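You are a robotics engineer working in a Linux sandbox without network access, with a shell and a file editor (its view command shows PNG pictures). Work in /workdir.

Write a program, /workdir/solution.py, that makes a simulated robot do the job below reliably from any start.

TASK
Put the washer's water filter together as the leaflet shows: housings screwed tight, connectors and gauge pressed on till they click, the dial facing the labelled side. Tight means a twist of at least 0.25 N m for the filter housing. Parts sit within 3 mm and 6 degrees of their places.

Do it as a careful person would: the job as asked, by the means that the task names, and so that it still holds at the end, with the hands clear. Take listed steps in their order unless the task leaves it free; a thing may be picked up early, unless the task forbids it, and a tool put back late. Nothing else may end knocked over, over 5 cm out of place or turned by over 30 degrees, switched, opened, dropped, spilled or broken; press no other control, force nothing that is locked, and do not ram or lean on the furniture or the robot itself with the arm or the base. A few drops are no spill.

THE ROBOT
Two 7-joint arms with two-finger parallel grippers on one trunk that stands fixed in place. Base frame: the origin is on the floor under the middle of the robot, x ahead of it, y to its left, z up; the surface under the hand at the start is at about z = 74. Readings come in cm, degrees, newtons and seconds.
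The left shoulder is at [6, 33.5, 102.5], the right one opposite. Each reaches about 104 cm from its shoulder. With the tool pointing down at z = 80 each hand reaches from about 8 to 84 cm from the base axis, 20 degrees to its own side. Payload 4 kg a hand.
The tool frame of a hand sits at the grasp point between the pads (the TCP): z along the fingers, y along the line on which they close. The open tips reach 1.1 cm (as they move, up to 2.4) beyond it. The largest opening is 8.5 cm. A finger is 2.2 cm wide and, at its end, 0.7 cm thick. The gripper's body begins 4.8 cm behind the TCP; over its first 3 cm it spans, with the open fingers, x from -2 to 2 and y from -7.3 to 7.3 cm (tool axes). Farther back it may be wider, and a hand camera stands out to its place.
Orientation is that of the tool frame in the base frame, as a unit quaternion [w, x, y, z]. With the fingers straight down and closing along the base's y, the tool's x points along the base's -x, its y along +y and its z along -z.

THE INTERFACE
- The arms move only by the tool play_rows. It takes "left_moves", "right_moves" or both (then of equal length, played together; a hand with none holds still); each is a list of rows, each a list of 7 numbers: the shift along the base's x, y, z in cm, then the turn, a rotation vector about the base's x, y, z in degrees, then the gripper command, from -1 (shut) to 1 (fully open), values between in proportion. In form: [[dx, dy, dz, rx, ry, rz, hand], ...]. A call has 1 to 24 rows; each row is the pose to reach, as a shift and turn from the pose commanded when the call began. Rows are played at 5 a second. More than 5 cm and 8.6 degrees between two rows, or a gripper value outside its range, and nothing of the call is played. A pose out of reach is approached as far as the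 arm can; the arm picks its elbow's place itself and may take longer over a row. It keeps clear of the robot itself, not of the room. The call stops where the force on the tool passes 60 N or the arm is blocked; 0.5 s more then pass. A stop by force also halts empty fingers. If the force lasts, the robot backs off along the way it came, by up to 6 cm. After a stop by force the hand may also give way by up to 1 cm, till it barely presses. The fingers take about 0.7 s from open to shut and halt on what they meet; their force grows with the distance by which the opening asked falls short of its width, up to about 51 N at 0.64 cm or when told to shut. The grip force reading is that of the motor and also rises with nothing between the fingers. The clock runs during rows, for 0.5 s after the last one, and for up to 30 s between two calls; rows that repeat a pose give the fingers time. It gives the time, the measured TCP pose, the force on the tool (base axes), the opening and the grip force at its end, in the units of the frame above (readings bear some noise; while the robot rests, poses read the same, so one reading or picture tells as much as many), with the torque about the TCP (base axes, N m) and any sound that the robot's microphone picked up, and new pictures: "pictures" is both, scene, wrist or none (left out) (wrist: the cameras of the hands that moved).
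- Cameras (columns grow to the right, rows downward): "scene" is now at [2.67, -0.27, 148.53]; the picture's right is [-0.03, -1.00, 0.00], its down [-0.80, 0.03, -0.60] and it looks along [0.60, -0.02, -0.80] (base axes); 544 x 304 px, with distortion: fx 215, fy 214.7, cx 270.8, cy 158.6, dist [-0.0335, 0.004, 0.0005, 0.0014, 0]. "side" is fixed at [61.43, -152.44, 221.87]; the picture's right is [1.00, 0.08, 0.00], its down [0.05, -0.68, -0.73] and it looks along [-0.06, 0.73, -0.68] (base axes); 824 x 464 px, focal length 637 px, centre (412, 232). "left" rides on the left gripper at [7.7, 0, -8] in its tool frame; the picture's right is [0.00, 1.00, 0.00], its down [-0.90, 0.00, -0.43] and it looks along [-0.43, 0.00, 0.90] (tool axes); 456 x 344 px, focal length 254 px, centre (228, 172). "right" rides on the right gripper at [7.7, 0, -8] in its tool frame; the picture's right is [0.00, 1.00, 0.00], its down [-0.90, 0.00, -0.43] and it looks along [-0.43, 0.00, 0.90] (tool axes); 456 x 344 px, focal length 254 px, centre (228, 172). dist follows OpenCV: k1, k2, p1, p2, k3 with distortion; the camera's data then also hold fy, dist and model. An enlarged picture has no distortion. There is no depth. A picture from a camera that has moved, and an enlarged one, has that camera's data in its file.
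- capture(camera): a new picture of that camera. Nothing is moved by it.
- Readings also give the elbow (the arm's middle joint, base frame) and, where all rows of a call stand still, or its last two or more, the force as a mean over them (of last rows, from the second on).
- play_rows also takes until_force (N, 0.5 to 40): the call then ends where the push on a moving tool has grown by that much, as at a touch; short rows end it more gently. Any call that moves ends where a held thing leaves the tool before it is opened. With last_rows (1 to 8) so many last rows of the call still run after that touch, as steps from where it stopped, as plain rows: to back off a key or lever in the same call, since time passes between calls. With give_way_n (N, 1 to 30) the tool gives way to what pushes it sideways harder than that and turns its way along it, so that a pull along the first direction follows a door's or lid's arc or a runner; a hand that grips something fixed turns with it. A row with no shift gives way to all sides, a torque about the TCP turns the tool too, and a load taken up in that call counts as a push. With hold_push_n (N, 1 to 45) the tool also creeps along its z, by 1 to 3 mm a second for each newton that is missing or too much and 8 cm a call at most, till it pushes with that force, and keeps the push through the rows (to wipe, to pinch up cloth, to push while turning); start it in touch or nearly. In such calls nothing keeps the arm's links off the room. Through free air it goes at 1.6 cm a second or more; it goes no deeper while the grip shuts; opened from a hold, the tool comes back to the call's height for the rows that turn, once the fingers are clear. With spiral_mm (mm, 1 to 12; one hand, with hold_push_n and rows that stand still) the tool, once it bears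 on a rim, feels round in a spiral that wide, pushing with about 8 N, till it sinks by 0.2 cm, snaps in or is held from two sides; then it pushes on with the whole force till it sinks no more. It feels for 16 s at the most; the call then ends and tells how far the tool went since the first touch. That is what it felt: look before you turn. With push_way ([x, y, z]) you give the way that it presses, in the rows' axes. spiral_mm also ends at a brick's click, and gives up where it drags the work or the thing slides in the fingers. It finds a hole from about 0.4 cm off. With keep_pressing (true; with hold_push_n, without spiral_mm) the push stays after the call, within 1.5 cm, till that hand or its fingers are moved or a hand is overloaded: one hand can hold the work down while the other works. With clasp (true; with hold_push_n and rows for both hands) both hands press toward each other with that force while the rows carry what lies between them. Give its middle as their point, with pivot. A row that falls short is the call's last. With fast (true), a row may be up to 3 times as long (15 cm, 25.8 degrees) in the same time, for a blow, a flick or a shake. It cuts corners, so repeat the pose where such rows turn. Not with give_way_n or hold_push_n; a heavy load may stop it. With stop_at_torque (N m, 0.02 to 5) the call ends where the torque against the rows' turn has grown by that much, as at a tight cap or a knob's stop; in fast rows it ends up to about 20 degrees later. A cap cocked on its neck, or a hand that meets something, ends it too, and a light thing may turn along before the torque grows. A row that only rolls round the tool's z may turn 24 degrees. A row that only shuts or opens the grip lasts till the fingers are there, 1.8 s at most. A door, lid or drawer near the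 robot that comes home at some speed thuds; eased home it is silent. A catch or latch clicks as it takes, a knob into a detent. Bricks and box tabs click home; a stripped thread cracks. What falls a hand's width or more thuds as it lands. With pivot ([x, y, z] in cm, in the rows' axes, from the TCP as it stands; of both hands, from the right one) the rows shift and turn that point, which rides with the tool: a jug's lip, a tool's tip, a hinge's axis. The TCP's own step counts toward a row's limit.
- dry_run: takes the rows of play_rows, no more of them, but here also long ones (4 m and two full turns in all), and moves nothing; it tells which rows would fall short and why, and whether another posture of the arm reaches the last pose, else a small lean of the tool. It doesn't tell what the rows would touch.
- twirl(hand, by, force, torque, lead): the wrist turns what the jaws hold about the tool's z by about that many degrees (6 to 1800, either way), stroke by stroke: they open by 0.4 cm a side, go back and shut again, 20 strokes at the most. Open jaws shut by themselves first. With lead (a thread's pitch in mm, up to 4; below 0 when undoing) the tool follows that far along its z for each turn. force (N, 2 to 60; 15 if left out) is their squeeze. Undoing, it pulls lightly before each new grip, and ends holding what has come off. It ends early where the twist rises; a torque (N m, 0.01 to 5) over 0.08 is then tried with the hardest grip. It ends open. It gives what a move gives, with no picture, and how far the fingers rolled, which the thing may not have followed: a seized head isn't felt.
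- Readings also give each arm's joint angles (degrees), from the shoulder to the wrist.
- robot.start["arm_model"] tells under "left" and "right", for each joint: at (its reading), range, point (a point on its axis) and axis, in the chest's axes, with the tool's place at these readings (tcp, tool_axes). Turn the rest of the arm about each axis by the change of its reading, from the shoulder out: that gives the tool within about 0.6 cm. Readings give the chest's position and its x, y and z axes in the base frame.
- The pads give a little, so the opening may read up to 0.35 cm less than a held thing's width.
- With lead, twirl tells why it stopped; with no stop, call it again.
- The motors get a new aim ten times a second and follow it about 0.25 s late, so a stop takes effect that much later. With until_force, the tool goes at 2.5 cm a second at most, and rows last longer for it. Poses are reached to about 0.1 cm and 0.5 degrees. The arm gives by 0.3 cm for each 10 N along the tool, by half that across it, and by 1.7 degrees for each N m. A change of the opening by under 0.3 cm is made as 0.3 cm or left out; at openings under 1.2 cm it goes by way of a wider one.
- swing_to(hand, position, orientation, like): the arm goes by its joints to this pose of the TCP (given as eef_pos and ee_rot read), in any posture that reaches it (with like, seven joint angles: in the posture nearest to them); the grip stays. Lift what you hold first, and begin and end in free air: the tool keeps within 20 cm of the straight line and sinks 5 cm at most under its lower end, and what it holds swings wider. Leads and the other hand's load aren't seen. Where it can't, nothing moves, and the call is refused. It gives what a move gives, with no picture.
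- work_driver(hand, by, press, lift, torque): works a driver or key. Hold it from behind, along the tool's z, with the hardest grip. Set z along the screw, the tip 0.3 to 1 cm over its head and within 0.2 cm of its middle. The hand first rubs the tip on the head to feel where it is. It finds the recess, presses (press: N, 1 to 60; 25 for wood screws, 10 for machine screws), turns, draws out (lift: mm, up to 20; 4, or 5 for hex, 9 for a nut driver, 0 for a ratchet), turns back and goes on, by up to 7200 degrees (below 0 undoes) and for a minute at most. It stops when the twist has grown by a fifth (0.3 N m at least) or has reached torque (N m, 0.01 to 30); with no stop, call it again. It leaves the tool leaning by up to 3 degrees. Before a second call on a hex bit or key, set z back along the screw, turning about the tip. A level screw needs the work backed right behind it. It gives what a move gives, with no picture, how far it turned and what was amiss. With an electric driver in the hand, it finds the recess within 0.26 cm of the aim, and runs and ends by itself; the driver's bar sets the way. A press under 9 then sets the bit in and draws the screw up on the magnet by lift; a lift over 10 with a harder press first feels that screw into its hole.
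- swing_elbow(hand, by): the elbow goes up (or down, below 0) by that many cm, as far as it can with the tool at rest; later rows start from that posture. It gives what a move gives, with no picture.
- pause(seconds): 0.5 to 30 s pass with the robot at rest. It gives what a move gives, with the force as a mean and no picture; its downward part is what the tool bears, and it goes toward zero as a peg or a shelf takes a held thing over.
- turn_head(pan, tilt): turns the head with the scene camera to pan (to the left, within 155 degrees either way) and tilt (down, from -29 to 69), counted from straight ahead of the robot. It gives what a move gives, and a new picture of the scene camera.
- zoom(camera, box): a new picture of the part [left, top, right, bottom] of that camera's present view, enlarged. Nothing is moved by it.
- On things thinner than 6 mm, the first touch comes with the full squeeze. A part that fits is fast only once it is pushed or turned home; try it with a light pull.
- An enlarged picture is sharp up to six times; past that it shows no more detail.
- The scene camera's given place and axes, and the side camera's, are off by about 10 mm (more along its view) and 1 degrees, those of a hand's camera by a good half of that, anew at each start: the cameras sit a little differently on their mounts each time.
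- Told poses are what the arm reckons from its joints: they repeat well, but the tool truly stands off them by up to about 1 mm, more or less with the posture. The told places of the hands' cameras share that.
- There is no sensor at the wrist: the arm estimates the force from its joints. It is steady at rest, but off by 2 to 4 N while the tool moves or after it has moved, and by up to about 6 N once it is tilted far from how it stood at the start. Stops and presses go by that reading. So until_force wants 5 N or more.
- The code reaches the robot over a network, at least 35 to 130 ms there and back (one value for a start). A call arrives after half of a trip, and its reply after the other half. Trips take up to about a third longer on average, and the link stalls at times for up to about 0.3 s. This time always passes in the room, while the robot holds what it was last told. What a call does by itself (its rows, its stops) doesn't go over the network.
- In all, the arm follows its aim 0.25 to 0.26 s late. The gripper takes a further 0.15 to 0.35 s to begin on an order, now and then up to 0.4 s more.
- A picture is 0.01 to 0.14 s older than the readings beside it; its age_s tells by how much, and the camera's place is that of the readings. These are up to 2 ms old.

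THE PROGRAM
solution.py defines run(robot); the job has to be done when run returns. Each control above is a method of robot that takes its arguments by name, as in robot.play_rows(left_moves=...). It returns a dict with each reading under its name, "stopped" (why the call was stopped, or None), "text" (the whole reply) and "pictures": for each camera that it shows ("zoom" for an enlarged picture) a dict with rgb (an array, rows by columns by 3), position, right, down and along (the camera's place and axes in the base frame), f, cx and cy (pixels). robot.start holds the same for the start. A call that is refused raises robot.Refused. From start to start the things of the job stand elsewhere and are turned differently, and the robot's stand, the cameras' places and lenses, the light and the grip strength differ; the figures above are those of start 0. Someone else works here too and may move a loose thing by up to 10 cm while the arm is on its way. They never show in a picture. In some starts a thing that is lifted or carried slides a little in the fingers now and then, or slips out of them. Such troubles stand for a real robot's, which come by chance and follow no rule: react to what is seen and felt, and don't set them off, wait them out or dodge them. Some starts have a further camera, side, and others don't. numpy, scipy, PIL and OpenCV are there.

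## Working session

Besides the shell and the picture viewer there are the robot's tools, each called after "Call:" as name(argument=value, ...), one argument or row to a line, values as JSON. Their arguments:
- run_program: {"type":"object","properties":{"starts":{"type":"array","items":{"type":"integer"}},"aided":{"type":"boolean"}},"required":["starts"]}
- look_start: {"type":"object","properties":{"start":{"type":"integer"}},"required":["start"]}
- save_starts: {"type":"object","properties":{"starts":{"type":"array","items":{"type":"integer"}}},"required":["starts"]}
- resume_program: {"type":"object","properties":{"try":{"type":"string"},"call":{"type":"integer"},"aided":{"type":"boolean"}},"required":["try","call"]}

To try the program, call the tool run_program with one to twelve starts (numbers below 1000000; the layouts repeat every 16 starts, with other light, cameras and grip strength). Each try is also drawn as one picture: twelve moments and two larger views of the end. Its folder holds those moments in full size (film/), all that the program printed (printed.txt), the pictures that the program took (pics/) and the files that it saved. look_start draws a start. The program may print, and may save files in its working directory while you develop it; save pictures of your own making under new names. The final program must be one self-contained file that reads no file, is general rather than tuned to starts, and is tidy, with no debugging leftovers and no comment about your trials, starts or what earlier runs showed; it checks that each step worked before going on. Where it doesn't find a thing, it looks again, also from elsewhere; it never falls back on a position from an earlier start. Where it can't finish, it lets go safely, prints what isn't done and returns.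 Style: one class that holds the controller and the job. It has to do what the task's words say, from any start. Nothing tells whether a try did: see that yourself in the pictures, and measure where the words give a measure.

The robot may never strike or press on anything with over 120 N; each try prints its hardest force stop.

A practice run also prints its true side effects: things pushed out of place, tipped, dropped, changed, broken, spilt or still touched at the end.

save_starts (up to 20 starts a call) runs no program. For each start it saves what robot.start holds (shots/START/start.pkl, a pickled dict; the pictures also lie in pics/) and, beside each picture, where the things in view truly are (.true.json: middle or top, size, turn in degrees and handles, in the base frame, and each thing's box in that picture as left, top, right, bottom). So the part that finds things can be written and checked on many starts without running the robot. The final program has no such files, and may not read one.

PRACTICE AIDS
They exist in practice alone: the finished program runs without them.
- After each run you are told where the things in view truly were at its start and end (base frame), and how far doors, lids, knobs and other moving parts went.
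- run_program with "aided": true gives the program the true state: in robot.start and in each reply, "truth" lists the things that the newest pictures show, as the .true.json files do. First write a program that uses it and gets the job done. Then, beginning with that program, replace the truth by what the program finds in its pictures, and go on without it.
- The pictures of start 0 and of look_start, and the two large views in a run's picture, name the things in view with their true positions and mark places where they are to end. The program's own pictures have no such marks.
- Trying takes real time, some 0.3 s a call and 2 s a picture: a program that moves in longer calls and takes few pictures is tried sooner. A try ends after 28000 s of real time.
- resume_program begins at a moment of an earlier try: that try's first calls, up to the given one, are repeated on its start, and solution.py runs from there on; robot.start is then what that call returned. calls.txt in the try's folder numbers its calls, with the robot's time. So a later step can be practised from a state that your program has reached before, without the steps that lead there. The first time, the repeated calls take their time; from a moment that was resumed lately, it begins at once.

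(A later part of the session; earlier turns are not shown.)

Call:
run_program(
  starts=[0,1,3,5,7,8],
  aided=true,
)

```text
start 0: the program ran to its end; ended at 175 s after 118 calls; force stops 1, the hardest at 60 N; side effects: ut filter ring2 is still touched; picture: runs/019_start0/film.png
truly, at the start (base frame, cm): sealing ring middle [67.5, 10.7, 75.4], turned -90.0 degrees; sediment cartridge middle [72.0, -33.7, 78.0], turned 159.0 degrees; sealing ring middle [67.5, 2.0, 75.4], turned -90.0 degrees; carbon cartridge middle [78.9, -28.6, 78.0], turned -29.0 degrees; sealing ring middle [67.5, -6.7, 75.4], turned -90.0 degrees; resin cartridge middle [62.5, -31.5, 78.0], turned -56.0 degrees; mesh strainer middle [49.5, -31.3, 75.6], turned 34.0 degrees; filter housing middle [40.3, 6.8, 76.8], turned 65.0 degrees; filter housing middle [58.2, 25.2, 76.8], turned -79.0 degrees; filter housing middle [73.2, 33.5, 76.8], turned 87.0 degrees; inlet connector middle [77.0, -41.1, 75.4], turned 151.0 degrees; outlet connector middle [34.4, -26.0, 75.4], turned -124.0 degrees; pressure gauge middle [41.5, -5.4, 75.0], turned 3.0 degrees; leaflet middle [86.5, -1.4, 87.3], turned -79.0 degrees
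truly, at the end (base frame, cm): sealing ring middle [55.9, 5.3, 76.9], turned -117.0 degrees; sediment cartridge middle [72.0, -33.7, 78.0], turned 159.0 degrees; sealing ring middle [56.0, -2.9, 76.9], turned -113.0 degrees; carbon cartridge middle [78.9, -28.6, 78.0], turned -29.0 degrees; sealing ring middle [73.0, 1.7, 74.3], turned 5.0 degrees; resin cartridge middle [62.5, -31.5, 78.0], turned -56.0 degrees; mesh strainer middle [49.5, -31.3, 75.6], turned 34.0 degrees; filter housing middle [40.3, 6.8, 76.8], turned 65.0 degrees; filter housing middle [58.2, 25.2, 76.8], turned -79.0 degrees; filter housing middle [73.2, 33.5, 76.8], turned 87.0 degrees; inlet connector middle [77.0, -41.1, 75.4], turned 151.0 degrees; outlet connector middle [34.4, -26.0, 75.4], turned -124.0 degrees; pressure gauge middle [41.5, -5.4, 75.0], turned 3.0 degrees; leaflet middle [86.5, -1.4, 87.3], turned -79.0 degrees
Looking again, as the sealing ring of the resin stage slipped out of the fingers.
Looking again, as the left hand missed the sealing ring of the resin stage.
Looking again, as the left hand missed the sealing ring of the resin stage.
Looking again, as the left hand missed the sealing ring of the resin stage.
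CRASH

start 1: the program ran to its end; ended at 1079 s after 611 calls; force stops 1, the hardest at 60 N; side effects: none; picture: runs/019_start1/film.png
truly, at the start (base frame, cm): sealing ring middle [67.5, 20.7, 75.4], turned -90.0 degrees; sediment cartridge middle [42.6, -33.0, 78.0], turned 127.0 degrees; sealing ring middle [67.5, 12.0, 75.4], turned -90.0 degrees; carbon cartridge middle [53.5, -21.5, 78.0], turned 104.0 degrees; sealing ring middle [67.5, 3.3, 75.4], turned -90.0 degrees; resin cartridge middle [66.1, -22.1, 78.0], turned -103.0 degrees; mesh strainer middle [61.5, -38.1, 75.6], turned -144.0 degrees; filter housing middle [40.5, 23.7, 76.8], turned 35.0 degrees; filter housing middle [47.5, 40.7, 76.8], turned 19.0 degrees; filter housing middle [69.5, 47.7, 76.8], turned -111.0 degrees; inlet connector middle [82.2, -13.3, 75.4], turned 175.0 degrees; outlet connector middle [53.2, -30.6, 75.4], turned -85.0 degrees; pressure gauge middle [35.8, -16.1, 75.0], turned -163.0 degrees
truly, at the end (base frame, cm): sealing ring middle [56.0, 15.2, 76.9], turned -123.0 degrees; sediment cartridge middle [56.0, 15.2, 82.3], turned 98.0 degrees; sealing ring middle [55.9, 7.0, 76.9], turned -116.0 degrees; carbon cartridge middle [56.0, 7.0, 82.3], turned 100.0 degrees; sealing ring middle [56.0, -1.2, 76.9], turned -117.0 degrees; resin cartridge middle [56.0, -1.2, 82.3], turned -92.0 degrees; mesh strainer middle [56.0, 21.6, 79.1], turned -129.0 degrees; filter housing middle [56.0, -1.2, 82.1], turned 102.0 degrees; filter housing middle [56.0, 7.0, 82.1], turned -143.0 degrees; filter housing middle [56.0, 15.2, 82.4], turned -108.0 degrees; inlet connector middle [56.0, 21.6, 80.5], turned 107.0 degrees; outlet connector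 middle [56.0, -7.6, 80.5], turned 145.0 degrees; pressure gauge middle [56.0, -12.2, 80.1], turned -70.0 degrees
Looking again, as the gauge is not on as it should be.
Looking again, as the gauge is not to be seen.
Looking again, as the gauge is not to be seen.
Looking again, as no hand can take the gauge where it is.
CRASH

start 3: the program ran to its end; ended at 481 s after 261 calls; force stops 1, the hardest at 60 N; side effects: none; picture: runs/019_start3/film.png
truly, at the start (base frame, cm): sealing ring middle [67.5, 15.7, 75.4], turned -90.0 degrees; sediment cartridge middle [69.5, -37.9, 78.0], turned -32.0 degrees; sealing ring middle [67.5, 7.0, 75.4], turned -90.0 degrees; carbon cartridge middle [39.3, -21.3, 78.0], turned 112.0 degrees; sealing ring middle [67.5, -1.7, 75.4], turned -90.0 degrees; resin cartridge middle [48.3, 4.0, 78.0], turned 31.0 degrees; mesh strainer middle [42.1, -2.0, 75.6], turned -156.0 degrees; filter housing middle [70.2, 29.2, 76.8], turned -87.0 degrees; filter housing middle [46.0, 40.9, 76.8], turned -123.0 degrees; filter housing middle [40.6, 20.7, 76.8], turned 24.0 degrees; inlet connector middle [71.1, -15.8, 75.4], turned -2.0 degrees; outlet connector middle [52.7, -26.6, 75.4], turned -154.0 degrees; pressure gauge middle [75.1, 6.4, 75.0], turned 171.0 degrees
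truly, at the end (base frame, cm): sealing ring middle [55.9, 10.2, 76.9], turned -102.0 degrees; sediment cartridge middle [56.0, 10.2, 82.3], turned 62.0 degrees; sealing ring middle [55.9, 2.1, 76.9], turned -135.0 degrees; carbon cartridge middle [66.0, 23.2, 75.9], turned -88.0 degrees; sealing ring middle [56.0, -6.2, 76.9], turned -79.0 degrees; resin cartridge middle [56.0, -6.2, 82.3], turned 15.0 degrees; mesh strainer middle [42.1, -2.0, 75.6], turned -156.0 degrees; filter housing middle [56.0, 2.0, 82.6], turned -161.0 degrees; filter housing middle [56.0, 10.2, 82.0], turned 102.0 degrees; filter housing middle [40.6, 20.7, 76.8], turned 24.0 degrees; inlet connector middle [71.1, -15.8, 75.4], turned -2.0 degrees; outlet connector middle [52.7, -26.6, 75.4], turned -154.0 degrees; pressure gauge middle [75.1, 6.4, 75.0], turned 171.0 degrees
Looking again, as the right hand missed the sealing ring of the resin stage.
Looking again, as stopped in row 2 (left hand): the arm was blocked (hand on something outside); the commanded pose is now the measured one.
Stopped, as stopped in row 2 (left hand): the arm was blocked (hand on something outside); the commanded pose is now the measured one.
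Not fitted: housing of the carbon stage, housing of the resin stage, strainer, inlet connector, outlet connector, gauge.

start 5: the program ran to its end; ended at 768 s after 401 calls; force stops 0; side effects: ut filter bowl0 is still touched; picture: runs/019_start5/film.png
truly, at the start (base frame, cm): sealing ring middle [67.5, 20.7, 75.4], turned -90.0 degrees; sediment cartridge middle [42.6, -11.7, 78.0], turned -28.0 degrees; sealing ring middle [67.5, 12.0, 75.4], turned -90.0 degrees; carbon cartridge middle [62.1, -29.6, 78.0], turned -25.0 degrees; sealing ring middle [67.5, 3.3, 75.4], turned -90.0 degrees; resin cartridge middle [59.3, -21.5, 78.0], turned 100.0 degrees; mesh strainer middle [47.3, -6.1, 75.6], turned -65.0 degrees; filter housing middle [39.2, 24.8, 76.8], turned -10.0 degrees; filter housing middle [57.7, 51.5, 76.8], turned 87.0 degrees; filter housing middle [61.6, 38.0, 76.8], turned 106.0 degrees; inlet connector middle [82.5, -18.3, 75.4], turned -145.0 degrees; outlet connector middle [41.7, 3.6, 75.4], turned -90.0 degrees; pressure gauge middle [77.7, -0.2, 75.0], turned -1.0 degrees
truly, at the end (base frame, cm): sealing ring middle [56.1, 15.2, 76.9], turned -109.0 degrees; sediment cartridge middle [56.0, 15.2, 82.3], turned 39.0 degrees; sealing ring middle [56.0, 7.0, 76.9], turned -103.0 degrees; carbon cartridge middle [56.0, 7.0, 82.3], turned 19.0 degrees; sealing ring middle [56.0, -1.1, 76.9], turned -118.0 degrees; resin cartridge middle [56.0, -1.2, 82.3], turned 128.0 degrees; mesh strainer middle [47.3, -6.1, 75.6], turned -65.0 degrees; filter housing middle [55.8, 7.0, 92.7], turned 72.0 degrees; filter housing middle [56.0, 15.2, 82.0], turned 128.0 degrees; filter housing middle [56.0, 7.0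, 82.4], turned 7.0 degrees; inlet connector middle [82.5, -18.3, 75.4], turned -145.0 degrees; outlet connector middle [41.7, 3.6, 75.4], turned -90.0 degrees; pressure gauge middle [77.7, -0.2, 75.0], turned -1.0 degrees; leaflet middle [93.0, 15.5, 87.3], turned -89.0 degrees
Looking again, as stopped in row 2 (left hand): the arm was blocked (hand on something outside); the commanded pose is now the measured one.
Looking again, as the housing of the carbon stage does not go in.
Looking again, as the housing of the carbon stage does not go in.
Looking again, as the housing of the carbon stage does not go in.
CRASH

start 7: the program ran to its end; ended at 928 s after 454 calls; force stops 2, the hardest at 78 N; side effects: ut filter bowl2 is still touched; picture: runs/019_start7/film.png
truly, at the start (base frame, cm): sealing ring middle [67.5, 20.7, 75.4], turned -90.0 degrees; sediment cartridge middle [51.5, -38.7, 78.0], turned 16.0 degrees; sealing ring middle [67.5, 12.0, 75.4], turned -90.0 degrees; carbon cartridge middle [77.1, -24.1, 78.0], turned 87.0 degrees; sealing ring middle [67.5, 3.3, 75.4], turned -90.0 degrees; resin cartridge middle [66.7, -26.3, 78.0], turned 71.0 degrees; mesh strainer middle [71.9, -19.1, 75.6], turned -89.0 degrees; filter housing middle [73.8, 32.3, 76.8], turned -19.0 degrees; filter housing middle [59.1, 37.4, 76.8], turned -168.0 degrees; filter housing middle [34.0, 22.0, 76.8], turned 93.0 degrees; inlet connector middle [39.1, -2.5, 75.4], turned 152.0 degrees; outlet connector middle [58.6, -21.1, 75.4], turned -66.0 degrees; pressure gauge middle [43.8, 5.2, 75.0], turned -107.0 degrees
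truly, at the end (base frame, cm): sealing ring middle [56.0, 15.3, 76.9], turned -109.0 degrees; sediment cartridge middle [56.0, 15.2, 82.3], turned 40.0 degrees; sealing ring middle [56.0, 7.0, 76.9], turned -104.0 degrees; carbon cartridge middle [56.0, 7.0, 82.3], turned 110.0 degrees; sealing ring middle [56.0, -1.1, 76.9], turned -126.0 degrees; resin cartridge middle [56.0, -1.2, 82.3], turned 134.0 degrees; mesh strainer middle [71.9, -19.1, 75.6], turned -89.0 degrees; filter housing middle [56.0, 7.0, 82.4], turned 23.0 degrees; filter housing middle [56.0, 15.2, 82.0], turned 172.0 degrees; filter housing middle [56.0, 6.9, 92.6], turned -123.0 degrees; inlet connector middle [39.1, -2.5, 75.4], turned 152.0 degrees; outlet connector middle [58.6, -21.1, 75.4], turned -66.0 degrees; pressure gauge middle [43.8, 5.2, 75.0], turned -107.0 degrees; leaflet middle [94.1, -1.2, 87.3], turned -85.0 degrees
Looking again, as swing_to was refused: it found no way there; nothing moved.
Looking again, as the housing of the carbon stage does not go in.
Looking again, as the housing of the carbon stage does not go in.
Looking again, as the housing of the carbon stage does not go in.
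CRASH

start 8: the program ran to its end; ended at 1056 s after 577 calls; force stops 0; side effects: none; picture: runs/019_start8/film.png
truly, at the start (base frame, cm): sealing ring middle [72.5, 15.7, 75.4], turned -90.0 degrees; sediment cartridge middle [75.3, -29.8, 78.0], turned 107.0 degrees; sealing ring middle [72.5, 7.0, 75.4], turned -90.0 degrees; carbon cartridge middle [80.9, 9.0, 78.0], turned -108.0 degrees; sealing ring middle [72.5, -1.7, 75.4], turned -90.0 degrees; resin cartridge middle [49.4, -1.9, 78.0], turned -46.0 degrees; mesh strainer middle [45.1, -18.6, 75.6], turned -22.0 degrees; filter housing middle [68.6, 37.8, 76.8], turned -118.0 degrees; filter housing middle [51.8, 38.8, 76.8], turned 91.0 degrees; filter housing middle [60.2, 26.9, 76.8], turned -173.0 degrees; inlet connector middle [81.7, -31.2, 75.4], turned -91.0 degrees; outlet connector middle [63.7, -34.1, 75.4], turned -119.0 degrees; pressure gauge middle [64.7, -22.9, 75.0], turned -23.0 degrees
truly, at the end (base frame, cm): sealing ring middle [61.0, 10.3, 76.9], turned -104.0 degrees; sediment cartridge middle [61.0, 10.2, 82.3], turned 118.0 degrees; sealing ring middle [61.1, 2.0, 76.9], turned -135.0 degrees; carbon cartridge middle [61.0, 2.0, 82.3], turned -154.0 degrees; sealing ring middle [60.9, -6.2, 76.9], turned -62.0 degrees; resin cartridge middle [61.0, -6.1, 82.3], turned -58.0 degrees; filter housing middle [61.0, 10.2, 82.0], turned 88.0 degrees; filter housing middle [61.0, 2.0, 82.0], turned 93.0 degrees; filter housing middle [61.0, -6.2, 82.0], turned 59.0 degrees; inlet connector middle [61.0, 16.6, 80.5], turned 125.0 degrees; outlet connector middle [61.0, -12.6, 80.5], turned -76.0 degrees; pressure gauge middle [61.0, -17.2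, 80.1], turned -70.0 degrees
Looking again, as the gauge is not on as it should be.
Looking again, as no hand can take the gauge where it is.
Stopped, as the gauge could not be fitted.
Not fitted: gauge.
```

```bash
cd /workdir; cut -c1-250 runs/019_start8/log.txt | sed -n 1,175p
```

```text
[2 t=6]    SWING 2.9
[11 t=10] stock: leaflet [89.23 -8.14 74.23] missing []
[13 t=19]    SWING 1.9
[17 t=25]    SWING 1.8
[22 t=30] cal right [61.    2.06 73.99  0.    0.   -0.05] [ 0.37 -0.13  0.2   0.01  0.16 -0.08]
[31 t=47]    SWING 1.8
[33 t=48] cal left [60.95  2.09 73.99  0.    0.    0.06] [-0.37 -0.1  -0.24 -0.03  0.23 -0.03]
[33 t=48] stock: leaflet [86.44 -6.59 74.18] missing []
[33 t=48] PLAN sealing ring of the sediment stage at [72.54 15.81 75.44] tilt 0 err [0.04  left lean 0 w 0.77 seat 0.1s
[35 t=53]  locate at [72.43 15.81 75.44] tilt 0 err [-0.07  0.11  0.04] true tilt 0
[38 t=58]  take w 0.76 gf 42.5 off [0.   0.   0.09 0.06 0.1  0.1 ] F [0.7, 0.0, 1.8]
[41 t=62]  load change [-0.05  0.01  0.18 -0.42  0.51 -0.1 ] at [61.13 10.29 81.86] tilt 1 err [-0.07  0.09 -0.04] true tilt 1 like 0.98 w 0.76
[41 t=62]  seat [60.96 10.29 76.64] [-0.01  0.01]
[46 t=68]  inspect False [-0.1   0.06  0.2 ] at [60.87 10.34 77.09] tilt 1 err [-0.13  0.04  0.19] true tilt 0
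[46 t=68] PLAN sealing ring of the carbon stage at [72.56  7.09 75.44] tilt 0 err [0.06  left lean 0 w 0.77 seat 0.1s
[48 t=70]  locate at [72.47  7.09 75.45] tilt 0 err [-0.03  0.09  0.05] true tilt 0
[52 t=76]  take w 0.76 gf 43.1 off [-0.08  0.04 -0.13 -0.06  0.04 -0.2 ] F [0.4, -0.9, 1.1]
[55 t=78]  load change [-0.06  0.09  0.08  2.1  -1.85  0.46] at [60.93  2.12 81.68] tilt 3 err [-0.07  0.02 -0.02] true tilt 2 like 0.98 w 0.76
[55 t=78]  seat [60.94  2.09 76.64] [-0.04  0.01]
[60 t=83]  inspect False [-0.01  0.02  0.33] at [60.96  2.1  77.22] tilt 1 err [-0.14  0.1   0.32] true tilt 0
[60 t=83] PLAN sealing ring of the resin stage at [72.56 -1.62 75.44] tilt 0 err [0.06  right lean 0 w 0.77 seat 0.2s
[63 t=91]  locate at [72.52 -1.62 75.44] tilt 0 err [0.02 0.08 0.04] true tilt 0
[66 t=97]  take w 0.73 gf 42.3 off [-0.08 -0.1   0.08  0.07  0.17  0.29] F [1.0, 0.8, 0.5]
[69 t=100]  load change [-0.01 -0.13 -0.06 -1.22 -1.26 -0.29] at [61.08 -6.24 81.45] tilt 2 err [-0.02  0.06 -0.05] true tilt 0 like 0.98 w 0.73
[69 t=100]  seat [60.98 -6.17 76.64] [ 0.   -0.05]
[74 t=105]  inspect False [-0.07 -0.13  0.15] at [60.9  -6.26 77.04] tilt 1 err [-0.   -0.06  0.14] true tilt 0
[74 t=105] PLAN sediment cartridge at [ 75.28 -29.8   77.99] tilt 0 err [-0 right lean 15 w 3.78 seat 0.3s
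[76 t=108]  locate at [ 75.21 -29.81  77.99] tilt 0 err [-0.09 -0.01 -0.01] true tilt 0
[79 t=114]  take w 3.75 gf 42.6 off [-0.06 -0.03  0.07  0.04 -0.13  0.08] F [1.0, -0.3, 1.5]
[82 t=119]  load change [-0.09  0.07 -0.12  0.33  0.19  0.04] at [61.01 10.28 85.44] tilt 0 err [ 0.01  0.08 -0.06] true tilt 0 like 0.59 w 3.75
[82 t=119]  seat [60.93 10.3  78.29] [-0.05  0.02]
[87 t=125]  inspect True [-0.   -0.   -0.09] at [60.93 10.27 82.2 ] tilt 1 err [-0.07  0.07 -0.1 ] true tilt 0
[87 t=125] PLAN carbon cartridge at [81.01  9.07 77.99] tilt 0 err [ 0.11 left lean 15 w 3.78 seat 0.4s
[90 t=137]    SWING 2.0
[91 t=137]  locate at [80.85  9.   77.99] tilt 0 err [-0.05  0.   -0.01] true tilt 0
[93 t=141]  feel left 0.26
[94 t=143]  take w 3.75 gf 42.5 off [-0.1  -0.07 -0.19 -0.13  0.32  0.32] F [-0.4, -1.0, 0.7]
[97 t=146]  load change [-0.15 -0.01  0.    0.33  0.46 -0.08] at [61.01  1.98 85.53] tilt 0 err [-0.09  0.08 -0.07] true tilt 0 like 0.7 w 3.75
[97 t=146]  seat [60.94  2.04 78.29] [-0.04 -0.04]
[102 t=153]  inspect True [ 0.  -0.   0.1] at [61.    2.06 82.39] tilt 0 err [-0.    0.06  0.09] true tilt 0
[102 t=153] PLAN resin cartridge at [49.26 -1.89 77.99] tilt 0 err [-0.14 right lean 0 w 3.78 seat 0.4s
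[105 t=160]  locate at [49.37 -1.87 77.99] tilt 0 err [-0.03  0.03 -0.01] true tilt 0
[108 t=166]  take w 3.64 gf 42.3 off [-0.06 -0.1   0.02  0.12  0.01 -0.23] F [1.0, -1.1, 0.6]
[111 t=169]  load change [ 0.02 -0.09 -0.06  0.02 -0.08 -0.01] at [61.06 -6.22 85.32] tilt 0 err [ 0.06  0.08 -0.08] true tilt 0 like 0.82 w 3.64
[111 t=169]  seat [60.97 -6.12 78.29] [-0.  0.]
[116 t=174]  inspect True [-0.01 -0.   -0.11] at [60.97 -6.15 82.18] tilt 0 err [-0.03  0.05 -0.12] true tilt 0
[116 t=174] PLAN housing of the sediment stage at [68.53 37.86 76.82] tilt 90 err [-0.0 left lean 60 w 5.17 [65.   42.   73.99] tilt 0 1.6s
[119 t=187]    SWING 1.7
[120 t=187]  locate at [68.6  37.79 76.81] tilt 90 err [ 0.   -0.01  0.01] true tilt 92
[123 t=192]  take w 5.15 gf 42.1 off [-0.04  0.05  0.06  0.13 -0.34 -0.18] F [-1.0, 0.4, 2.4]
[126 t=199]    SWING 2.1
[127 t=199]  load change [-0.03 -0.01 -0.05  1.65  0.72  0.06] at [65.02 41.85 81.26] tilt 2 err [ 0.02 -0.05 -0.04] true tilt 2 like 0.69 w 5.15
[131 t=204] PLAN housing of the sediment stage at [64.98 41.98 78.84] tilt 0 err [ 0.08 left lean 0 w 5.17 seat 0.4s
[133 t=209]    SWING 2.1
[134 t=209]  locate at [64.92 42.05 78.81] tilt 0 err [0.02 0.05 0.01] true tilt 0
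[137 t=215]  take w 5.12 gf 42.1 off [-0.    0.02 -0.05 -0.08 -0.15 -0.05] F [-0.3, 0.5, 1.9]
[140 t=219]  load change [-0.15 -0.57  0.09 -5.55  1.48 -0.02] at [60.93 10.18 92.73] tilt 6 err [-0.07 -0.12  0.03] true tilt 0 like 0.79 w 5.12
[140 t=219]  seat [60.94 10.33 77.19] [-0.03  0.05]
[142 t=221]    STOP stopped in row 4 (left hand): the force on the tool changed by as much as was asked; the commanded pose now li [] z 96.05 F [-1.2, -0.7, 0.6] T [0.11, -0.24, -0.17] {'until_force': 8.0}
[144 t=226]  feel left 0.29
[146 t=229]  roll 37 got 37 J7 -142.0 T [-0.27, -0.04, -0.07] F [-0.1, 0.9, 2.1]
[149 t=237]  roll -298 got 298 J7 128.7 T [0.02, -0.09, -0.05] F [-3.1, -1.4, 2.4]
[150 t=238]  roll -31 got 31 J7 156.5 T [-0.14, 0.0, 0.05] F [-2.2, -0.4, 2.5]
[152 t=245]  roll 311 got 311 J7 -88.3 T [-0.17, -0.36, 0.02] F [-2.2, 0.2, 0.2]
[154 t=250]    SWING 4.6
[156 t=257]  roll -292 got 292 J7 138.0 T [0.3, 0.07, -0.12] F [1.5, -3.6, 0.8]
[157 t=258]  roll -22 got 22 J7 158.5 T [0.26, -0.02, -0.05] F [0.2, -1.7, -0.4]
[159 t=264]  roll 314 got 313 J7 -84.0 T [0.21, 0.03, -0.06] F [-0.7, 0.5, 1.1]
[161 t=270]    SWING 5.1
[163 t=279]  roll -292 got 292 J7 138.1 T [-0.03, 0.23, -0.01] F [0.4, -1.8, 3.1]
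[164 t=280]  roll -22 got 22 J7 158.7 T [0.27, 0.26, 0.03] F [1.9, -1.4, 3.2]
[166 t=286]  roll 314 got 313 J7 -83.9 T [0.23, -0.31, 0.25] F [-0.8, -0.4, 1.2]
[168 t=292]    SWING 5.0
[170 t=296]  roll -84 got 84 J7 -65.8 T [-0.27, 0.14, 0.02] F [3.6, 1.3, 1.2]
[171 t=298]    STOP stopped in row 7 (left hand): the torque grew by the amount asked; the commanded pose is now the measured one [] z 86.88 F [-0.2, 1.5, 3.0] T [0.1, -0.39, -0.97] {'stop_at_torque': 0.5}
[171 t=298]  roll -120 got 28 J7 -39.4 T [0.1, -0.39, -0.97] F [-0.2, 1.5, 3.0]
[172 t=299]  roll 3 got 4 J7 -43.0 T [0.82, -0.19, -0.33] F [0.2, -0.2, 2.4]
[173 t=300]    STOP stopped in row 3 (left hand): the torque grew by the amount asked; the commanded pose is now the measured one [] z 86.87 F [-0.2, 0.2, 3.3] T [0.69, -0.12, 0.23] {'stop_at_torque': 0.5}
[173 t=300]  roll -24 got 0 J7 -42.5 T [0.69, -0.12, 0.23] F [-0.2, 0.2, 3.3]
[176 t=303]  inspect False [ 0.01 -0.01  0.01] at [61.01 10.26 82.02] tilt 0 err [0.01 0.06 0.02] true tilt 0
[176 t=303] PLAN housing of the carbon stage at [51.57 38.69 76.81] tilt 90 err [-0.2 left lean 45 w 5.17 [45.   14.   73.99] tilt 0 1.8s
[178 t=312]    SWING 4.7
[179 t=312]  locate at [52.06 39.34 76.8 ] tilt 90 err [-0.04  0.04  0.  ] true tilt 92
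[182 t=318]  take w 5.15 gf 42.3 off [-0.01 -0.06 -0.    0.19 -0.19  0.05] F [0.9, -0.9, -0.2]
[185 t=326]    SWING 2.0
[186 t=326]  load change [-0.01 -0.03 -0.01  0.79 -0.75 -0.  ] at [44.93 13.92 81.29] tilt 1 err [-0.07  0.02 -0.01] true tilt 2 like 0.66 w 5.15
[190 t=331] PLAN housing of the carbon stage at [45.01 14.04 78.9 ] tilt 0 err [-0.09 left lean 0 w 5.17 seat 0.5s
[192 t=334]  locate at [45.11 14.14 78.81] tilt 0 err [0.01 0.04 0.01] true tilt 0
[196 t=340]  take w 5.15 gf 42.1 off [ 0.02  0.01  0.03  0.24  0.11 -0.15] F [-1.6, -0.6, 1.3]
[199 t=344]  load change [-0.84 -0.04 -0.27 -0.15  4.02  0.02] at [60.48  2.07 92.41] tilt 4 err [-0.52 -0.03 -0.29] true tilt 0 like 0.85 w 5.15
[199 t=344]  seat [60.94  2.08 77.19] [-0.03  0.  ]
[201 t=346]    STOP stopped in row 5 (left hand): the force on the tool changed by as much as was asked; the commanded pose now li [] z 95.95 F [-0.1, -0.9, -1.1] T [0.0, -0.17, -0.09] {'until_force': 8.0}
[205 t=355]  roll 113 got 113 J7 -116.3 T [-0.05, -0.29, -0.08] F [-0.8, 0.7, 2.6]
[207 t=360]    SWING 4.5
[209 t=368]  roll -315 got 315 J7 142.1 T [-0.04, -0.2, -0.16] F [-0.9, 1.0, 2.5]
[211 t=374]  roll 297 got 298 J7 -99.4 T [-0.05, -0.13, -0.01] F [-0.6, 0.6, 2.4]
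[213 t=380]    SWING 4.7
[215 t=388]  roll -297 got 297 J7 142.1 T [-0.1, -0.33, -0.16] F [-1.8, -0.9, 1.2]
[217 t=394]  roll 297 got 297 J7 -100.3 T [-0.02, -0.16, 0.02] F [-1.1, 0.2, -0.1]
[219 t=399]    SWING 4.5
[221 t=406]  roll -297 got 297 J7 142.0 T [-0.17, 0.04, -0.19] F [3.4, -1.5, 2.3]
[223 t=412]  roll 296 got 297 J7 -99.7 T [0.17, 0.06, -0.04] F [1.1, -0.5, 0.3]
[225 t=418]    SWING 4.4
[227 t=420]    STOP stopped in row 2 (left hand): the torque grew by the amount asked; the commanded pose is now the measured one [] z 86.98 F [2.6, -0.3, 1.6] T [0.04, 0.43, -0.7] {'stop_at_torque': 0.5}
[227 t=420]  roll -130 got 15 J7 -124.3 T [0.04, 0.43, -0.7] F [2.6, -0.3, 1.6]
[228 t=421]  roll 3 got 2 J7 -125.7 T [-0.09, -0.32, -1.21] F [2.3, -1.6, 0.5]
[229 t=423]    STOP stopped in row 4 (left hand): the torque grew by the amount asked; the commanded pose is now the measured one [] z 86.93 F [3.1, -1.0, 0.9] T [0.08, 1.09, -0.18] {'stop_at_torque': 0.5}
[229 t=423]  roll -24 got -0 J7 -125.7 T [0.08, 1.09, -0.18] F [3.1, -1.0, 0.9]
[232 t=425]  inspect False [ 0.01 -0.    0.  ] at [60.99  2.08 82.02] tilt 0 err [-0.01  0.08  0.02] true tilt 0
[232 t=425] PLAN housing of the resin stage at [60.06 26.87 76.82] tilt 90 err [-0.1 left lean 60 w 5.17 [45.   -7.   73.99] tilt 0 2.0s
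[234 t=430]  locate at [60.1  26.9  76.81] tilt 90 err [-0.1   0.    0.01] true tilt 92
[237 t=436]  take w 5.15 gf 41.8 off [-0.02 -0.01  0.02  0.14  0.2   0.23] F [-0.3, -1.2, 2.3]
[240 t=444]    SWING 3.1
[241 t=444]  load change [-0.01  0.01 -0.11  1.74 -0.24  0.02] at [45.01 -7.18 81.16] tilt 2 err [ 0.01 -0.08 -0.04] true tilt 2 like 0.69 w 5.15
[245 t=449] PLAN housing of the resin stage at [45.04 -6.99 78.83] tilt 0 err [-0.06 right lean 0 w 5.17 seat 0.5s
[248 t=458]  locate at [45.07 -6.92 78.81] tilt 0 err [-0.03  0.08  0.01] true tilt 0
[251 t=464]  take w 5.15 gf 42.2 off [ 0.07 -0.05 -0.   -0.01 -0.1   0.13] F [0.2, 0.9, -0.5]
[254 t=467]  load change [-0.03 -0.08 -0.06 -0.34 -0.03  0.01] at [60.96 -6.18 92.59] tilt 1 err [-0.04  0.02 -0.11] true tilt 0 like 0.65 w 5.15
[254 t=467]  seat [60.89 -6.12 77.19] [-0.08  0.01]
[259 t=477]  roll 76 got 76 J7 138.4 T [0.0, -0.11, 0.05] F [-0.1, 0.3, 0.5]
[261 t=480]    SWING 2.8
[263 t=488]  roll -317 got 317 J7 -114.5 T [0.09, -0.29, 0.07] F [1.1, -2.6, 1.7]
[264 t=489]  roll -46 got 46 J7 -157.3 T [-0.21, -0.28, 0.16] F [2.6, -3.0, 3.2]
[266 t=496]  roll 313 got 313 J7 95.3 T [-0.01, -0.09, 0.11] F [-0.2, 0.1, 0.6]
[268 t=499]    SWING 1.9
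[270 t=506]  roll -268 got 268 J7 -115.8 T [0.0, -0.28, 0.05] F [1.5, -3.1, 2.5]
[271 t=507]  roll -44 got 44 J7 -155.2 T [-0.43, -0.38, -0.02] F [-0.8, -1.8, 2.9]
[273 t=513]  roll 310 got 310 J7 94.4 T [0.04, -0.13, 0.06] F [0.3, -0.4, 0.2]
[275 t=516]    SWING 1.9
[277 t=522]  roll -266 got 267 J7 -116.3 T [0.01, -0.3, 0.02] F [1.1, -1.3, 0.7]
[278 t=524]  roll -44 got 44 J7 -155.0 T [0.06, -0.04, 0.11] F [-0.2, -4.6, 0.5]
[280 t=530]  roll 310 got 310 J7 94.0 T [-0.08, -0.11, 0.08] F [-0.5, 0.4, 0.3]
[282 t=532]    SWING 2.0
[284 t=535]  roll -55 got 56 J7 72.1 T [0.07, 0.59, 0.14] F [5.6, 1.6, 0.2]
[285 t=538]    STOP stopped in row 9 (right hand): the torque grew by the amount asked; the commanded pose is now the measured one [] z 86.85 F [-3.2, -0.1, 1.0] T [-0.48, -0.67, -0.06] {'stop_at_torque': 0.5}
[285 t=538]  roll -120 got 34 J7 41.1 T [-0.48, -0.67, -0.06] F [-3.2, -0.1, 1.0]
[286 t=538]  roll 3 got 3 J7 43.8 T [-0.09, -0.08, 0.12] F [-2.9, -2.4, 2.5]
[287 t=540]    STOP stopped in row 6 (right hand): the torque grew by the amount asked; the commanded pose is now the measured one [] z 86.84 F [1.4, -0.4, 0.8] T [0.18, 0.01, -0.36] {'stop_at_torque': 0.5}
[287 t=540]  roll -24 got 6 J7 39.0 T [0.18, 0.01, -0.36] F [1.4, -0.4, 0.8]
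[290 t=542]  inspect False [0.01 0.01 0.  ] at [61.01 -6.12 82.02] tilt 0 err [0.01 0.08 0.02] true tilt 0
[290 t=542] PLAN strainer at [ 44.94 -18.51  75.59] tilt 0 err [-0 left lean 0 w 1.35 seat 0.4s
[292 t=551]    SWING 4.2
[294 t=557]    SWING 1.6
[295 t=557]  locate at [ 45.12 -18.59  75.59] tilt 0 err [ 0.02  0.01 -0.01] true tilt 0
[298 t=562]  take w 1.4 gf 42.8 off [ 0.03  0.02 -0.03  0.13 -0.01 -0.24] F [-1.4, 1.0, 1.4]
[301 t=566]  load change [-0.04  0.02 -0.02 -0.42  0.41 -0.  ] at [60.99 16.74 82.39] tilt 0 err [-0.01  0.04 -0.01] true tilt 1 like 0.68 w 1.4
[301 t=566]  seat [60.92 16.74 77.49] [-0.05  0.06]
[306 t=573]  inspect True [ 0.02  0.08 -0.08] at [60.99 16.75 79.01] tilt 0 err [-0.01  0.15 -0.09] true tilt 0
[306 t=573] PLAN inlet connector at [ 81.77 -31.24  75.37] tilt 90 err [  right lean 0 w 6.0 [42.4  12.5  75.37] tilt 90 2.9s
[308 t=583]    SWING 3.6
[310 t=587]  locate at [ 81.71 -31.18  75.37] tilt 90 err [ 0.01  0.02 -0.03] true tilt 90
[312 t=592]  feel left 0.4
[313 t=593]  take w 5.99 gf 42.2 off [-0.03  0.19 -0.33  0.17  0.05  0.12] F [1.0, 0.9, 1.0]
[316 t=599]  load change [-0.16 -0.23 -0.17 -8.1  -4.54  0.39] at [44.83 13.83 77.67] tilt 90 err [ 0.03 -0.07 -0.23] true tilt 90 like 1.1 w 5.99
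[320 t=604] PLAN inlet connector at [45.06 13.99 75.18] tilt 90 err [ 0.0 left lean 60 w 2.76 [60.   28.   73.99] tilt 0 1.4s
[323 t=614]  locate at [44.92 14.2  75.36] tilt 90 err [-0.08  0.   -0.04] true tilt 90
[326 t=619]  take w 2.8 gf 42.9 off [-0.03 -0.02 -0.05  0.09  0.45  0.21] F [-1.0, 0.6, 1.7]
[329 t=628]    SWING 3.1
[330 t=628]  load change [-0.04 -0.02 -0.05 -0.06  0.06 -0.11] at [59.94 27.96 79.45] tilt 0 err [-0.06 -0.04 -0.05] true tilt 0 like 0.85 w 2.8
[334 t=632] PLAN inlet connector at [60.03 28.08 76.92] tilt 0 err [-0.07 left lean 0 w 1.28 seat 0.4s
[336 t=636]  locate at [60.01 28.21 76.99] tilt 0 err [-0.09  0.11 -0.01] true tilt 0
[339 t=641]  take w 1.2 gf 42.7 off [-0.06  0.   -0.03 -0.11 -0.09  0.11] F [0.6, 0.5, 1.8]
[342 t=644]  load change [-0.    0.02 -0.01  0.08 -0.03  0.  ] at [60.92 16.7  85.11] tilt 0 err [ 0.02  0.1  -0.09] true tilt 1 like 0.9 w 1.2
[342 t=644]  seat [61.04 16.84 77.49] [0.06 0.16]
[345 t=652]    STOP stopped in row 4 (left hand): it sank and bears again, or is held from two sides; the commanded pose is now th ['the left tool went since the first touch: [-0.01, -0.09, -1.61]', 'heard: snap'] z 83.7 F [-1.4, -0.3, 3.6] T [0.01, 
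[348 t=654]  inspect True [-0.1  -0.16  0.22] at [60.88 16.56 80.71] tilt 1 err [-0.12 -0.04  0.21] true tilt 0
[348 t=654] PLAN outlet connector at [ 63.67 -33.99  75.37] tilt 90 err [- right lean 60 w 2.76 [ 65.   -35.    73.99] tilt 0 1.5s
[350 t=662]    SWING 3.3
[353 t=668]  locate at [ 63.74 -34.04  75.36] tilt 90 err [ 0.04  0.06 -0.04] true tilt 90
[356 t=674]  take w 2.8 gf 42.4 off [-0.02  0.07  0.04  0.03  0.29  0.13] F [0.0, 0.9, 0.0]
[360 t=684]    SWING 3.4
[361 t=684]  load change [ 0.08  0.04 -0.09  0.15 -0.09 -0.18] at [ 65.08 -34.93  79.43] tilt 0 err [ 0.08  0.17 -0.07] true tilt 0 like 0.86 w 2.8
[365 t=689] PLAN outlet connector at [ 65.02 -34.99  76.91] tilt 0 err [ 0 right lean 0 w 1.28 seat 0.4s
[367 t=695]    SWING 2.7
[368 t=695]  locate at [ 64.97 -35.11  76.99] tilt 0 err [-0.03 -0.01 -0.01] true tilt 0
```

```bash
cd /workdir; cut -c1-250 runs/019_start8/log.txt | sed -n 176,250p; echo ------; grep -n "PLAN gauge" runs/019_start1/log.txt | head -1;  cut -c1-250 runs/019_start1/log.txt | sed -n '/PLAN gauge/,$p' | head -50
```

```text
[371 t=700]  take w 1.23 gf 43.0 off [-0.03 -0.   -0.08  0.04  0.01 -0.09] F [-0.3, -0.3, 0.5]
[374 t=704]  load change [-0.04 -0.01 -0.01 -0.38 -0.08 -0.  ] at [ 60.98 -12.58  85.16] tilt 0 err [-0.02  0.02 -0.04] true tilt 0 like 0.81 w 1.23
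[374 t=704]  seat [ 61.   -12.56  77.49] [ 0.03 -0.04]
[377 t=712]    STOP stopped in row 4 (right hand): it sank and bears again, or is held from two sides; the commanded pose is now t ['the right tool went since the first touch: [0.03, 0.03, -1.48]', 'heard: snap'] z 83.75 F [-3.1, -1.7, 3.3] T [0.23, 
[380 t=715]  inspect True [-0.03  0.06 -0.01] at [ 60.99 -12.5   80.48] tilt 1 err [-0.01  0.1  -0.02] true tilt 1
[380 t=715] PLAN gauge at [ 64.71 -22.83  74.95] tilt 90 err [  right lean 60 w 4.19 seat 1.1s
[382 t=719]  locate at [ 64.76 -22.89  74.95] tilt 90 err [ 0.06  0.01 -0.05] true tilt 90
[385 t=724]  take w 4.2 gf 42.2 off [ 0.01  0.    0.05 -0.03  0.04  0.08] F [0.2, -0.7, 0.1]
[389 t=731]  load change [-0.1   0.26 -0.09  0.49  0.68  0.31] at [ 61.01 -16.91  83.14] tilt 1 err [0.01 0.19 0.04] true tilt 1 like 0.76 w 4.2
[389 t=731]  seat [ 60.94 -17.26  76.74] [-0.04 -0.13]
[391 t=734]    STOP stopped in row 8 (right hand): the force on the tool changed by as much as was asked; the commanded pose now l [] z 84.06 F [0.4, -1.0, 0.4] T [-0.12, -0.2, -0.13] {'until_force': 8.0}
[392 t=735]    STOP stopped in row 4 (right hand): the force on the tool changed by as much as was asked; the commanded pose now l [] z 84.06 F [-0.2, -1.1, 0.7] T [-0.14, -0.22, -0.04] {'until_force': 8.0}
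[392 t=735]  feel left 1.56
[393 t=744]    STOP stopped in row 4 (right hand): it sank and bears again, or is held from two sides; the commanded pose is now t ['the right tool went since the first touch: [0.1, 0.35, -1.53]'] z 82.55 F [0.0, -0.5, 1.7] T [-0.3, -0.21, -0.06] {'h
[401 t=757]  inspect True [-0.03 -0.03  0.06] at [ 61.   -17.2   80.14] tilt 1 err [ 0.    0.   -0.06] true tilt 0
[407 t=768]  take w 1.99 gf 42.7 off [-0.02  0.08 -0.07 -0.   -0.    0.02] F [0.7, 0.0, 1.4]
[408 t=771]  roll -89 got 88 J7 -108.6 T [0.0, -0.24, 0.1] F [2.2, 0.0, 0.8]
[417 t=786]  inspect True [-0.17  0.03 -0.21] at [ 61.05 -17.15  79.87] tilt 4 err [ 0.05  0.05 -0.23] true tilt 0
[422 t=795]  take w 1.99 gf 42.2 off [ 0.04 -0.04 -0.01 -0.08 -0.08 -0.09] F [0.4, 1.1, 2.1]
[423 t=798]    STOP  ['heard: snap'] z 83.26 F [-2.2, 0.7, 0.5] T [0.09, -0.08, 1.72] {}
[423 t=798]  roll -179 got 176 J7 -93.1 T [0.09, -0.08, 1.72] F [-2.2, 0.7, 0.5]
[431 t=811]  inspect True [-0.13  0.01 -0.04] at [ 61.05 -17.16  80.04] tilt 4 err [ 0.05  0.04 -0.06] true tilt 0
[435 t=821]    SWING 2.6
[438 t=826]  take w 2.24 gf 42.5 off [ 0.    0.01  0.08 -0.1   0.06 -1.01] F [1.2, 0.2, 0.6]
[439 t=827]  roll -25 got 21 J7 -116.0 T [0.03, -0.21, 1.8] F [1.7, 2.7, 1.3]
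[445 t=841]    SWING 2.3
[448 t=842]  inspect True [-0.13  0.02 -0.05] at [ 61.04 -17.16  80.04] tilt 4 err [ 0.04  0.04 -0.06] true tilt 0
[452 t=852]    SWING 2.7
[455 t=857]  take w 2.21 gf 42.5 off [ 0.02 -0.03  0.07 -0.12 -0.2  -1.34] F [-1.0, -0.4, 1.8]
[456 t=858]  roll -26 got 22 J7 -116.5 T [0.02, 0.13, 1.71] F [-1.0, 1.0, 0.7]
PRINT Looking again, as the gauge is not on as it should be.
[462 t=869]    SWING 2.2
[470 t=870] stock: leaflet [86.48 -6.57 74.17] missing []
[470 t=870] PLAN gauge at [55.76 -6.07 77.65] tilt 90 err [-5.2 left lean 60 w 4.19 [ 45.   -17.35  74.97] tilt 90 3.3s
[472 t=885]    SWING 3.1
[473 t=885]  locate NONE
[475 t=893]    SWING 2.2
[483 t=894] stock: leaflet [86.47 -6.57 74.17] missing []
[483 t=894] PLAN gauge at [55.74 -6.08 77.65] tilt 90 err [-5.2 right lean 75 w 4.19 [ 58.33 -25.1   74.97] tilt 90 3.3s
[485 t=905]  locate NONE
[494 t=911] stock: leaflet [86.47 -6.57 74.17] missing []
[494 t=911] PLAN gauge at [55.81 -5.99 77.58] tilt 95 err [-5.1 right lean 45 w 4.19 [ 58.33 -25.1   74.97] tilt 90 3.2s
[497 t=925]  locate at [ 62.58 -15.78  77.43] tilt 85 err [ 1.58  1.42 -2.67] true tilt 0
[497 t=925] PLAN gauge at [ 62.58 -15.78  77.43] tilt 85 err [  right lean 105 w 4.19 [ 60.   -24.65  74.97] tilt 90 3.1s
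[499 t=947]    SWING 12.6
[500 t=947]  locate NONE
[509 t=953] stock: leaflet [86.47 -6.56 74.17] missing []
[509 t=953] PLAN gauge at [55.73 -6.08 77.65] tilt 90 err [-5.2 right lean 75 w 4.19 [ 58.33 -25.1   74.97] tilt 90 3.3s
[511 t=963]  locate NONE
[520 t=968] stock: leaflet [86.48 -6.57 74.17] missing []
[520 t=968] PLAN gauge at [55.72 -6.08 77.65] tilt 90 err [-5.2 right lean 75 w 4.19 [ 58.33 -25.1   74.97] tilt 90 3.2s
[522 t=978]  locate NONE
[531 t=984] stock: leaflet [86.48 -6.57 74.17] missing []
[531 t=984] PLAN gauge at [55.74 -6.07 77.65] tilt 90 err [-5.2 right lean 75 w 4.19 [ 58.33 -25.1   74.97] tilt 90 3.3s
[533 t=994]  locate NONE
[542 t=1000] stock: leaflet [86.47 -6.57 74.17] missing []
[542 t=1000] PLAN gauge at [55.72 -6.08 77.65] tilt 90 err [-5.2 right lean 75 w 4.19 [ 58.33 -25.1   74.97] tilt 90 3.4s
[544 t=1010]  locate NONE
[553 t=1016] stock: leaflet [86.47 -6.57 74.17] missing []
[553 t=1016] PLAN gauge at [55.76 -6.06 77.65] tilt 90 err [-5.2 left lean 60 w 4.19 [ 45.   -17.35  74.97] tilt 90 3.2s
[555 t=1030]    SWING 3.1
[556 t=1030]  locate NONE
[558 t=1039]    SWING 3.0
[566 t=1040] stock: leaflet [86.47 -6.56 74.17] missing []
[566 t=1040] PLAN gauge at [55.73 -6.08 77.65] tilt 90 err [-5.2 right lean 75 w 4.19 [ 58.33 -25.1   74.97] tilt 90 3.3s
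[568 t=1050]  locate NONE
[577 t=1056] stock: leaflet [86.48 -6.57 74.17] missing []
PRINT Looking again, as no hand can take the gauge where it is.
PRINT Stopped, as the gauge could not be fitted.
PRINT Not fitted: gauge.
[577 t=1056] end
------
188:[383 t=718] PLAN gauge at [ 35.6  -16.04  74.97] tilt 90 err [- right lean 60 w 4.19 seat 1.0s
[383 t=718] PLAN gauge at [ 35.6  -16.04  74.97] tilt 90 err [- right lean 60 w 4.19 seat 1.0s
[385 t=721]  locate at [ 49.77 -10.    77.67] tilt 90 err [13.97  6.1   2.67] true tilt 90
[385 t=721] PLAN gauge at [ 49.77 -10.    77.67] tilt 90 err [1 right lean 60 w 4.19 seat 1.1s
[387 t=730]    SWING 2.9
[388 t=730]  locate NONE
[390 t=738]    SWING 2.6
[398 t=739] stock: leaflet [79.18 13.34 74.17] missing []
[398 t=739] PLAN gauge at [ 35.57 -16.03  74.97] tilt 90 err [- right lean 60 w 4.19 seat 0.9s
[400 t=744]  locate at [ 49.94 -10.06  77.54] tilt 90 err [14.14  6.04  2.54] true tilt 90
[400 t=744] PLAN gauge at [ 49.94 -10.06  77.54] tilt 90 err [1 right lean 60 w 4.19 seat 1.1s
[402 t=750]  locate NONE
[404 t=758]    SWING 2.6
[412 t=759] stock: leaflet [79.18 13.34 74.17] missing []
[412 t=759] PLAN gauge at [ 35.59 -16.04  74.97] tilt 90 err [- right lean 60 w 4.19 seat 1.1s
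[414 t=764]  locate at [ 50.41 -10.22  77.35] tilt 91 err [14.61  5.88  2.35] true tilt 90
[414 t=764] PLAN gauge at [ 50.41 -10.22  77.35] tilt 91 err [1 right lean 60 w 4.19 seat 1.2s
[416 t=770]  locate NONE
[418 t=778]    SWING 2.6
[426 t=779] stock: leaflet [79.18 13.34 74.17] missing []
[426 t=779] PLAN gauge at [ 35.58 -16.03  74.97] tilt 90 err [- right lean 60 w 4.19 seat 1.0s
[428 t=784]  locate at [ 35.73 -16.13  74.96] tilt 90 err [-0.07 -0.03 -0.04] true tilt 90
[431 t=790]  take w 4.2 gf 37.4 off [-0.    0.04  0.05 -0.19 -0.31  0.05] F [-1.1, 0.3, 1.3]
[434 t=798]    SWING 3.2
[435 t=798]  load change [-0.01 -0.06 -0.13 -0.37 -0.07  0.1 ] at [ 55.9  -12.18  83.08] tilt 1 err [-0.1   0.02 -0.12] true tilt 1 like 0.6 w 4.2
[435 t=798]  seat [ 55.93 -12.18  76.76] [0.02 0.02]
[443 t=809]  inspect True [-0.2   0.04  0.01] at [ 55.91 -12.15  80.11] tilt 3 err [-0.09  0.05 -0.09] true tilt 0
[447 t=818]    SWING 3.0
[450 t=823]  take w 2.0 gf 37.9 off [ 0.01  0.05 -0.01  0.03 -0.23 -0.01] F [-2.0, -2.1, 0.6]
[451 t=825]  roll -107 got 106 J7 -114.4 T [0.22, 0.11, -0.13] F [-0.1, -1.4, -0.6]
[460 t=841]  inspect True [-0.18  0.01 -0.21] at [ 55.93 -12.22  79.88] tilt 3 err [-0.07 -0.02 -0.22] true tilt 0
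[465 t=849]  take w 2.0 gf 37.5 off [-0.01 -0.05  0.01 -0.24 -0.08 -0.29] F [-1.8, -1.3, 0.0]
[466 t=853]    STOP  ['heard: snap'] z 83.29 F [1.3, -0.2, -1.5] T [0.39, 0.1, 1.12] {}
[466 t=853]  roll -172 got 169 J7 -101.9 T [0.39, 0.1, 1.12] F [1.3, -0.2, -1.5]
[474 t=865]  inspect True [-0.15  0.05 -0.07] at [ 55.95 -12.21  80.03] tilt 4 err [-0.05 -0.01 -0.07] true tilt 0
[478 t=875]    SWING 2.2
[481 t=880]  take w 2.24 gf 37.9 off [ 0.05  0.05 -0.01  0.04 -0.16 -1.13] F [3.6, 0.4, -1.9]
[482 t=882]  roll -26 got 22 J7 -123.8 T [0.74, 0.51, 1.33] F [5.1, -0.9, -2.6]
[488 t=895]    SWING 2.3
[491 t=896]  inspect True [-0.15  0.04 -0.1 ] at [ 55.98 -12.2   79.99] tilt 4 err [-0.02  0.   -0.11] true tilt 0
[495 t=907]    SWING 2.7
[498 t=912]  take w 2.27 gf 37.9 off [ 0.09 -0.01  0.1   0.16  0.04 -1.01] F [0.7, 0.0, 2.7]
[499 t=913]  roll -27 got 23 J7 -124.4 T [0.6, 0.07, 1.4] F [3.4, -0.7, 0.6]
PRINT Looking again, as the gauge is not on as it should be.
[505 t=924]    SWING 2.3
[513 t=925] stock: leaflet [79.18 13.33 74.17] missing ['gauge']
[543 t=977]    SWING 1.6
[550 t=990]    SWING 2.8
PRINT Looking again, as the gauge is not to be seen.
[561 t=997] stock: leaflet [79.18 13.34 74.17] missing ['gauge']
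[569 t=1017]    SWING 2.7
```

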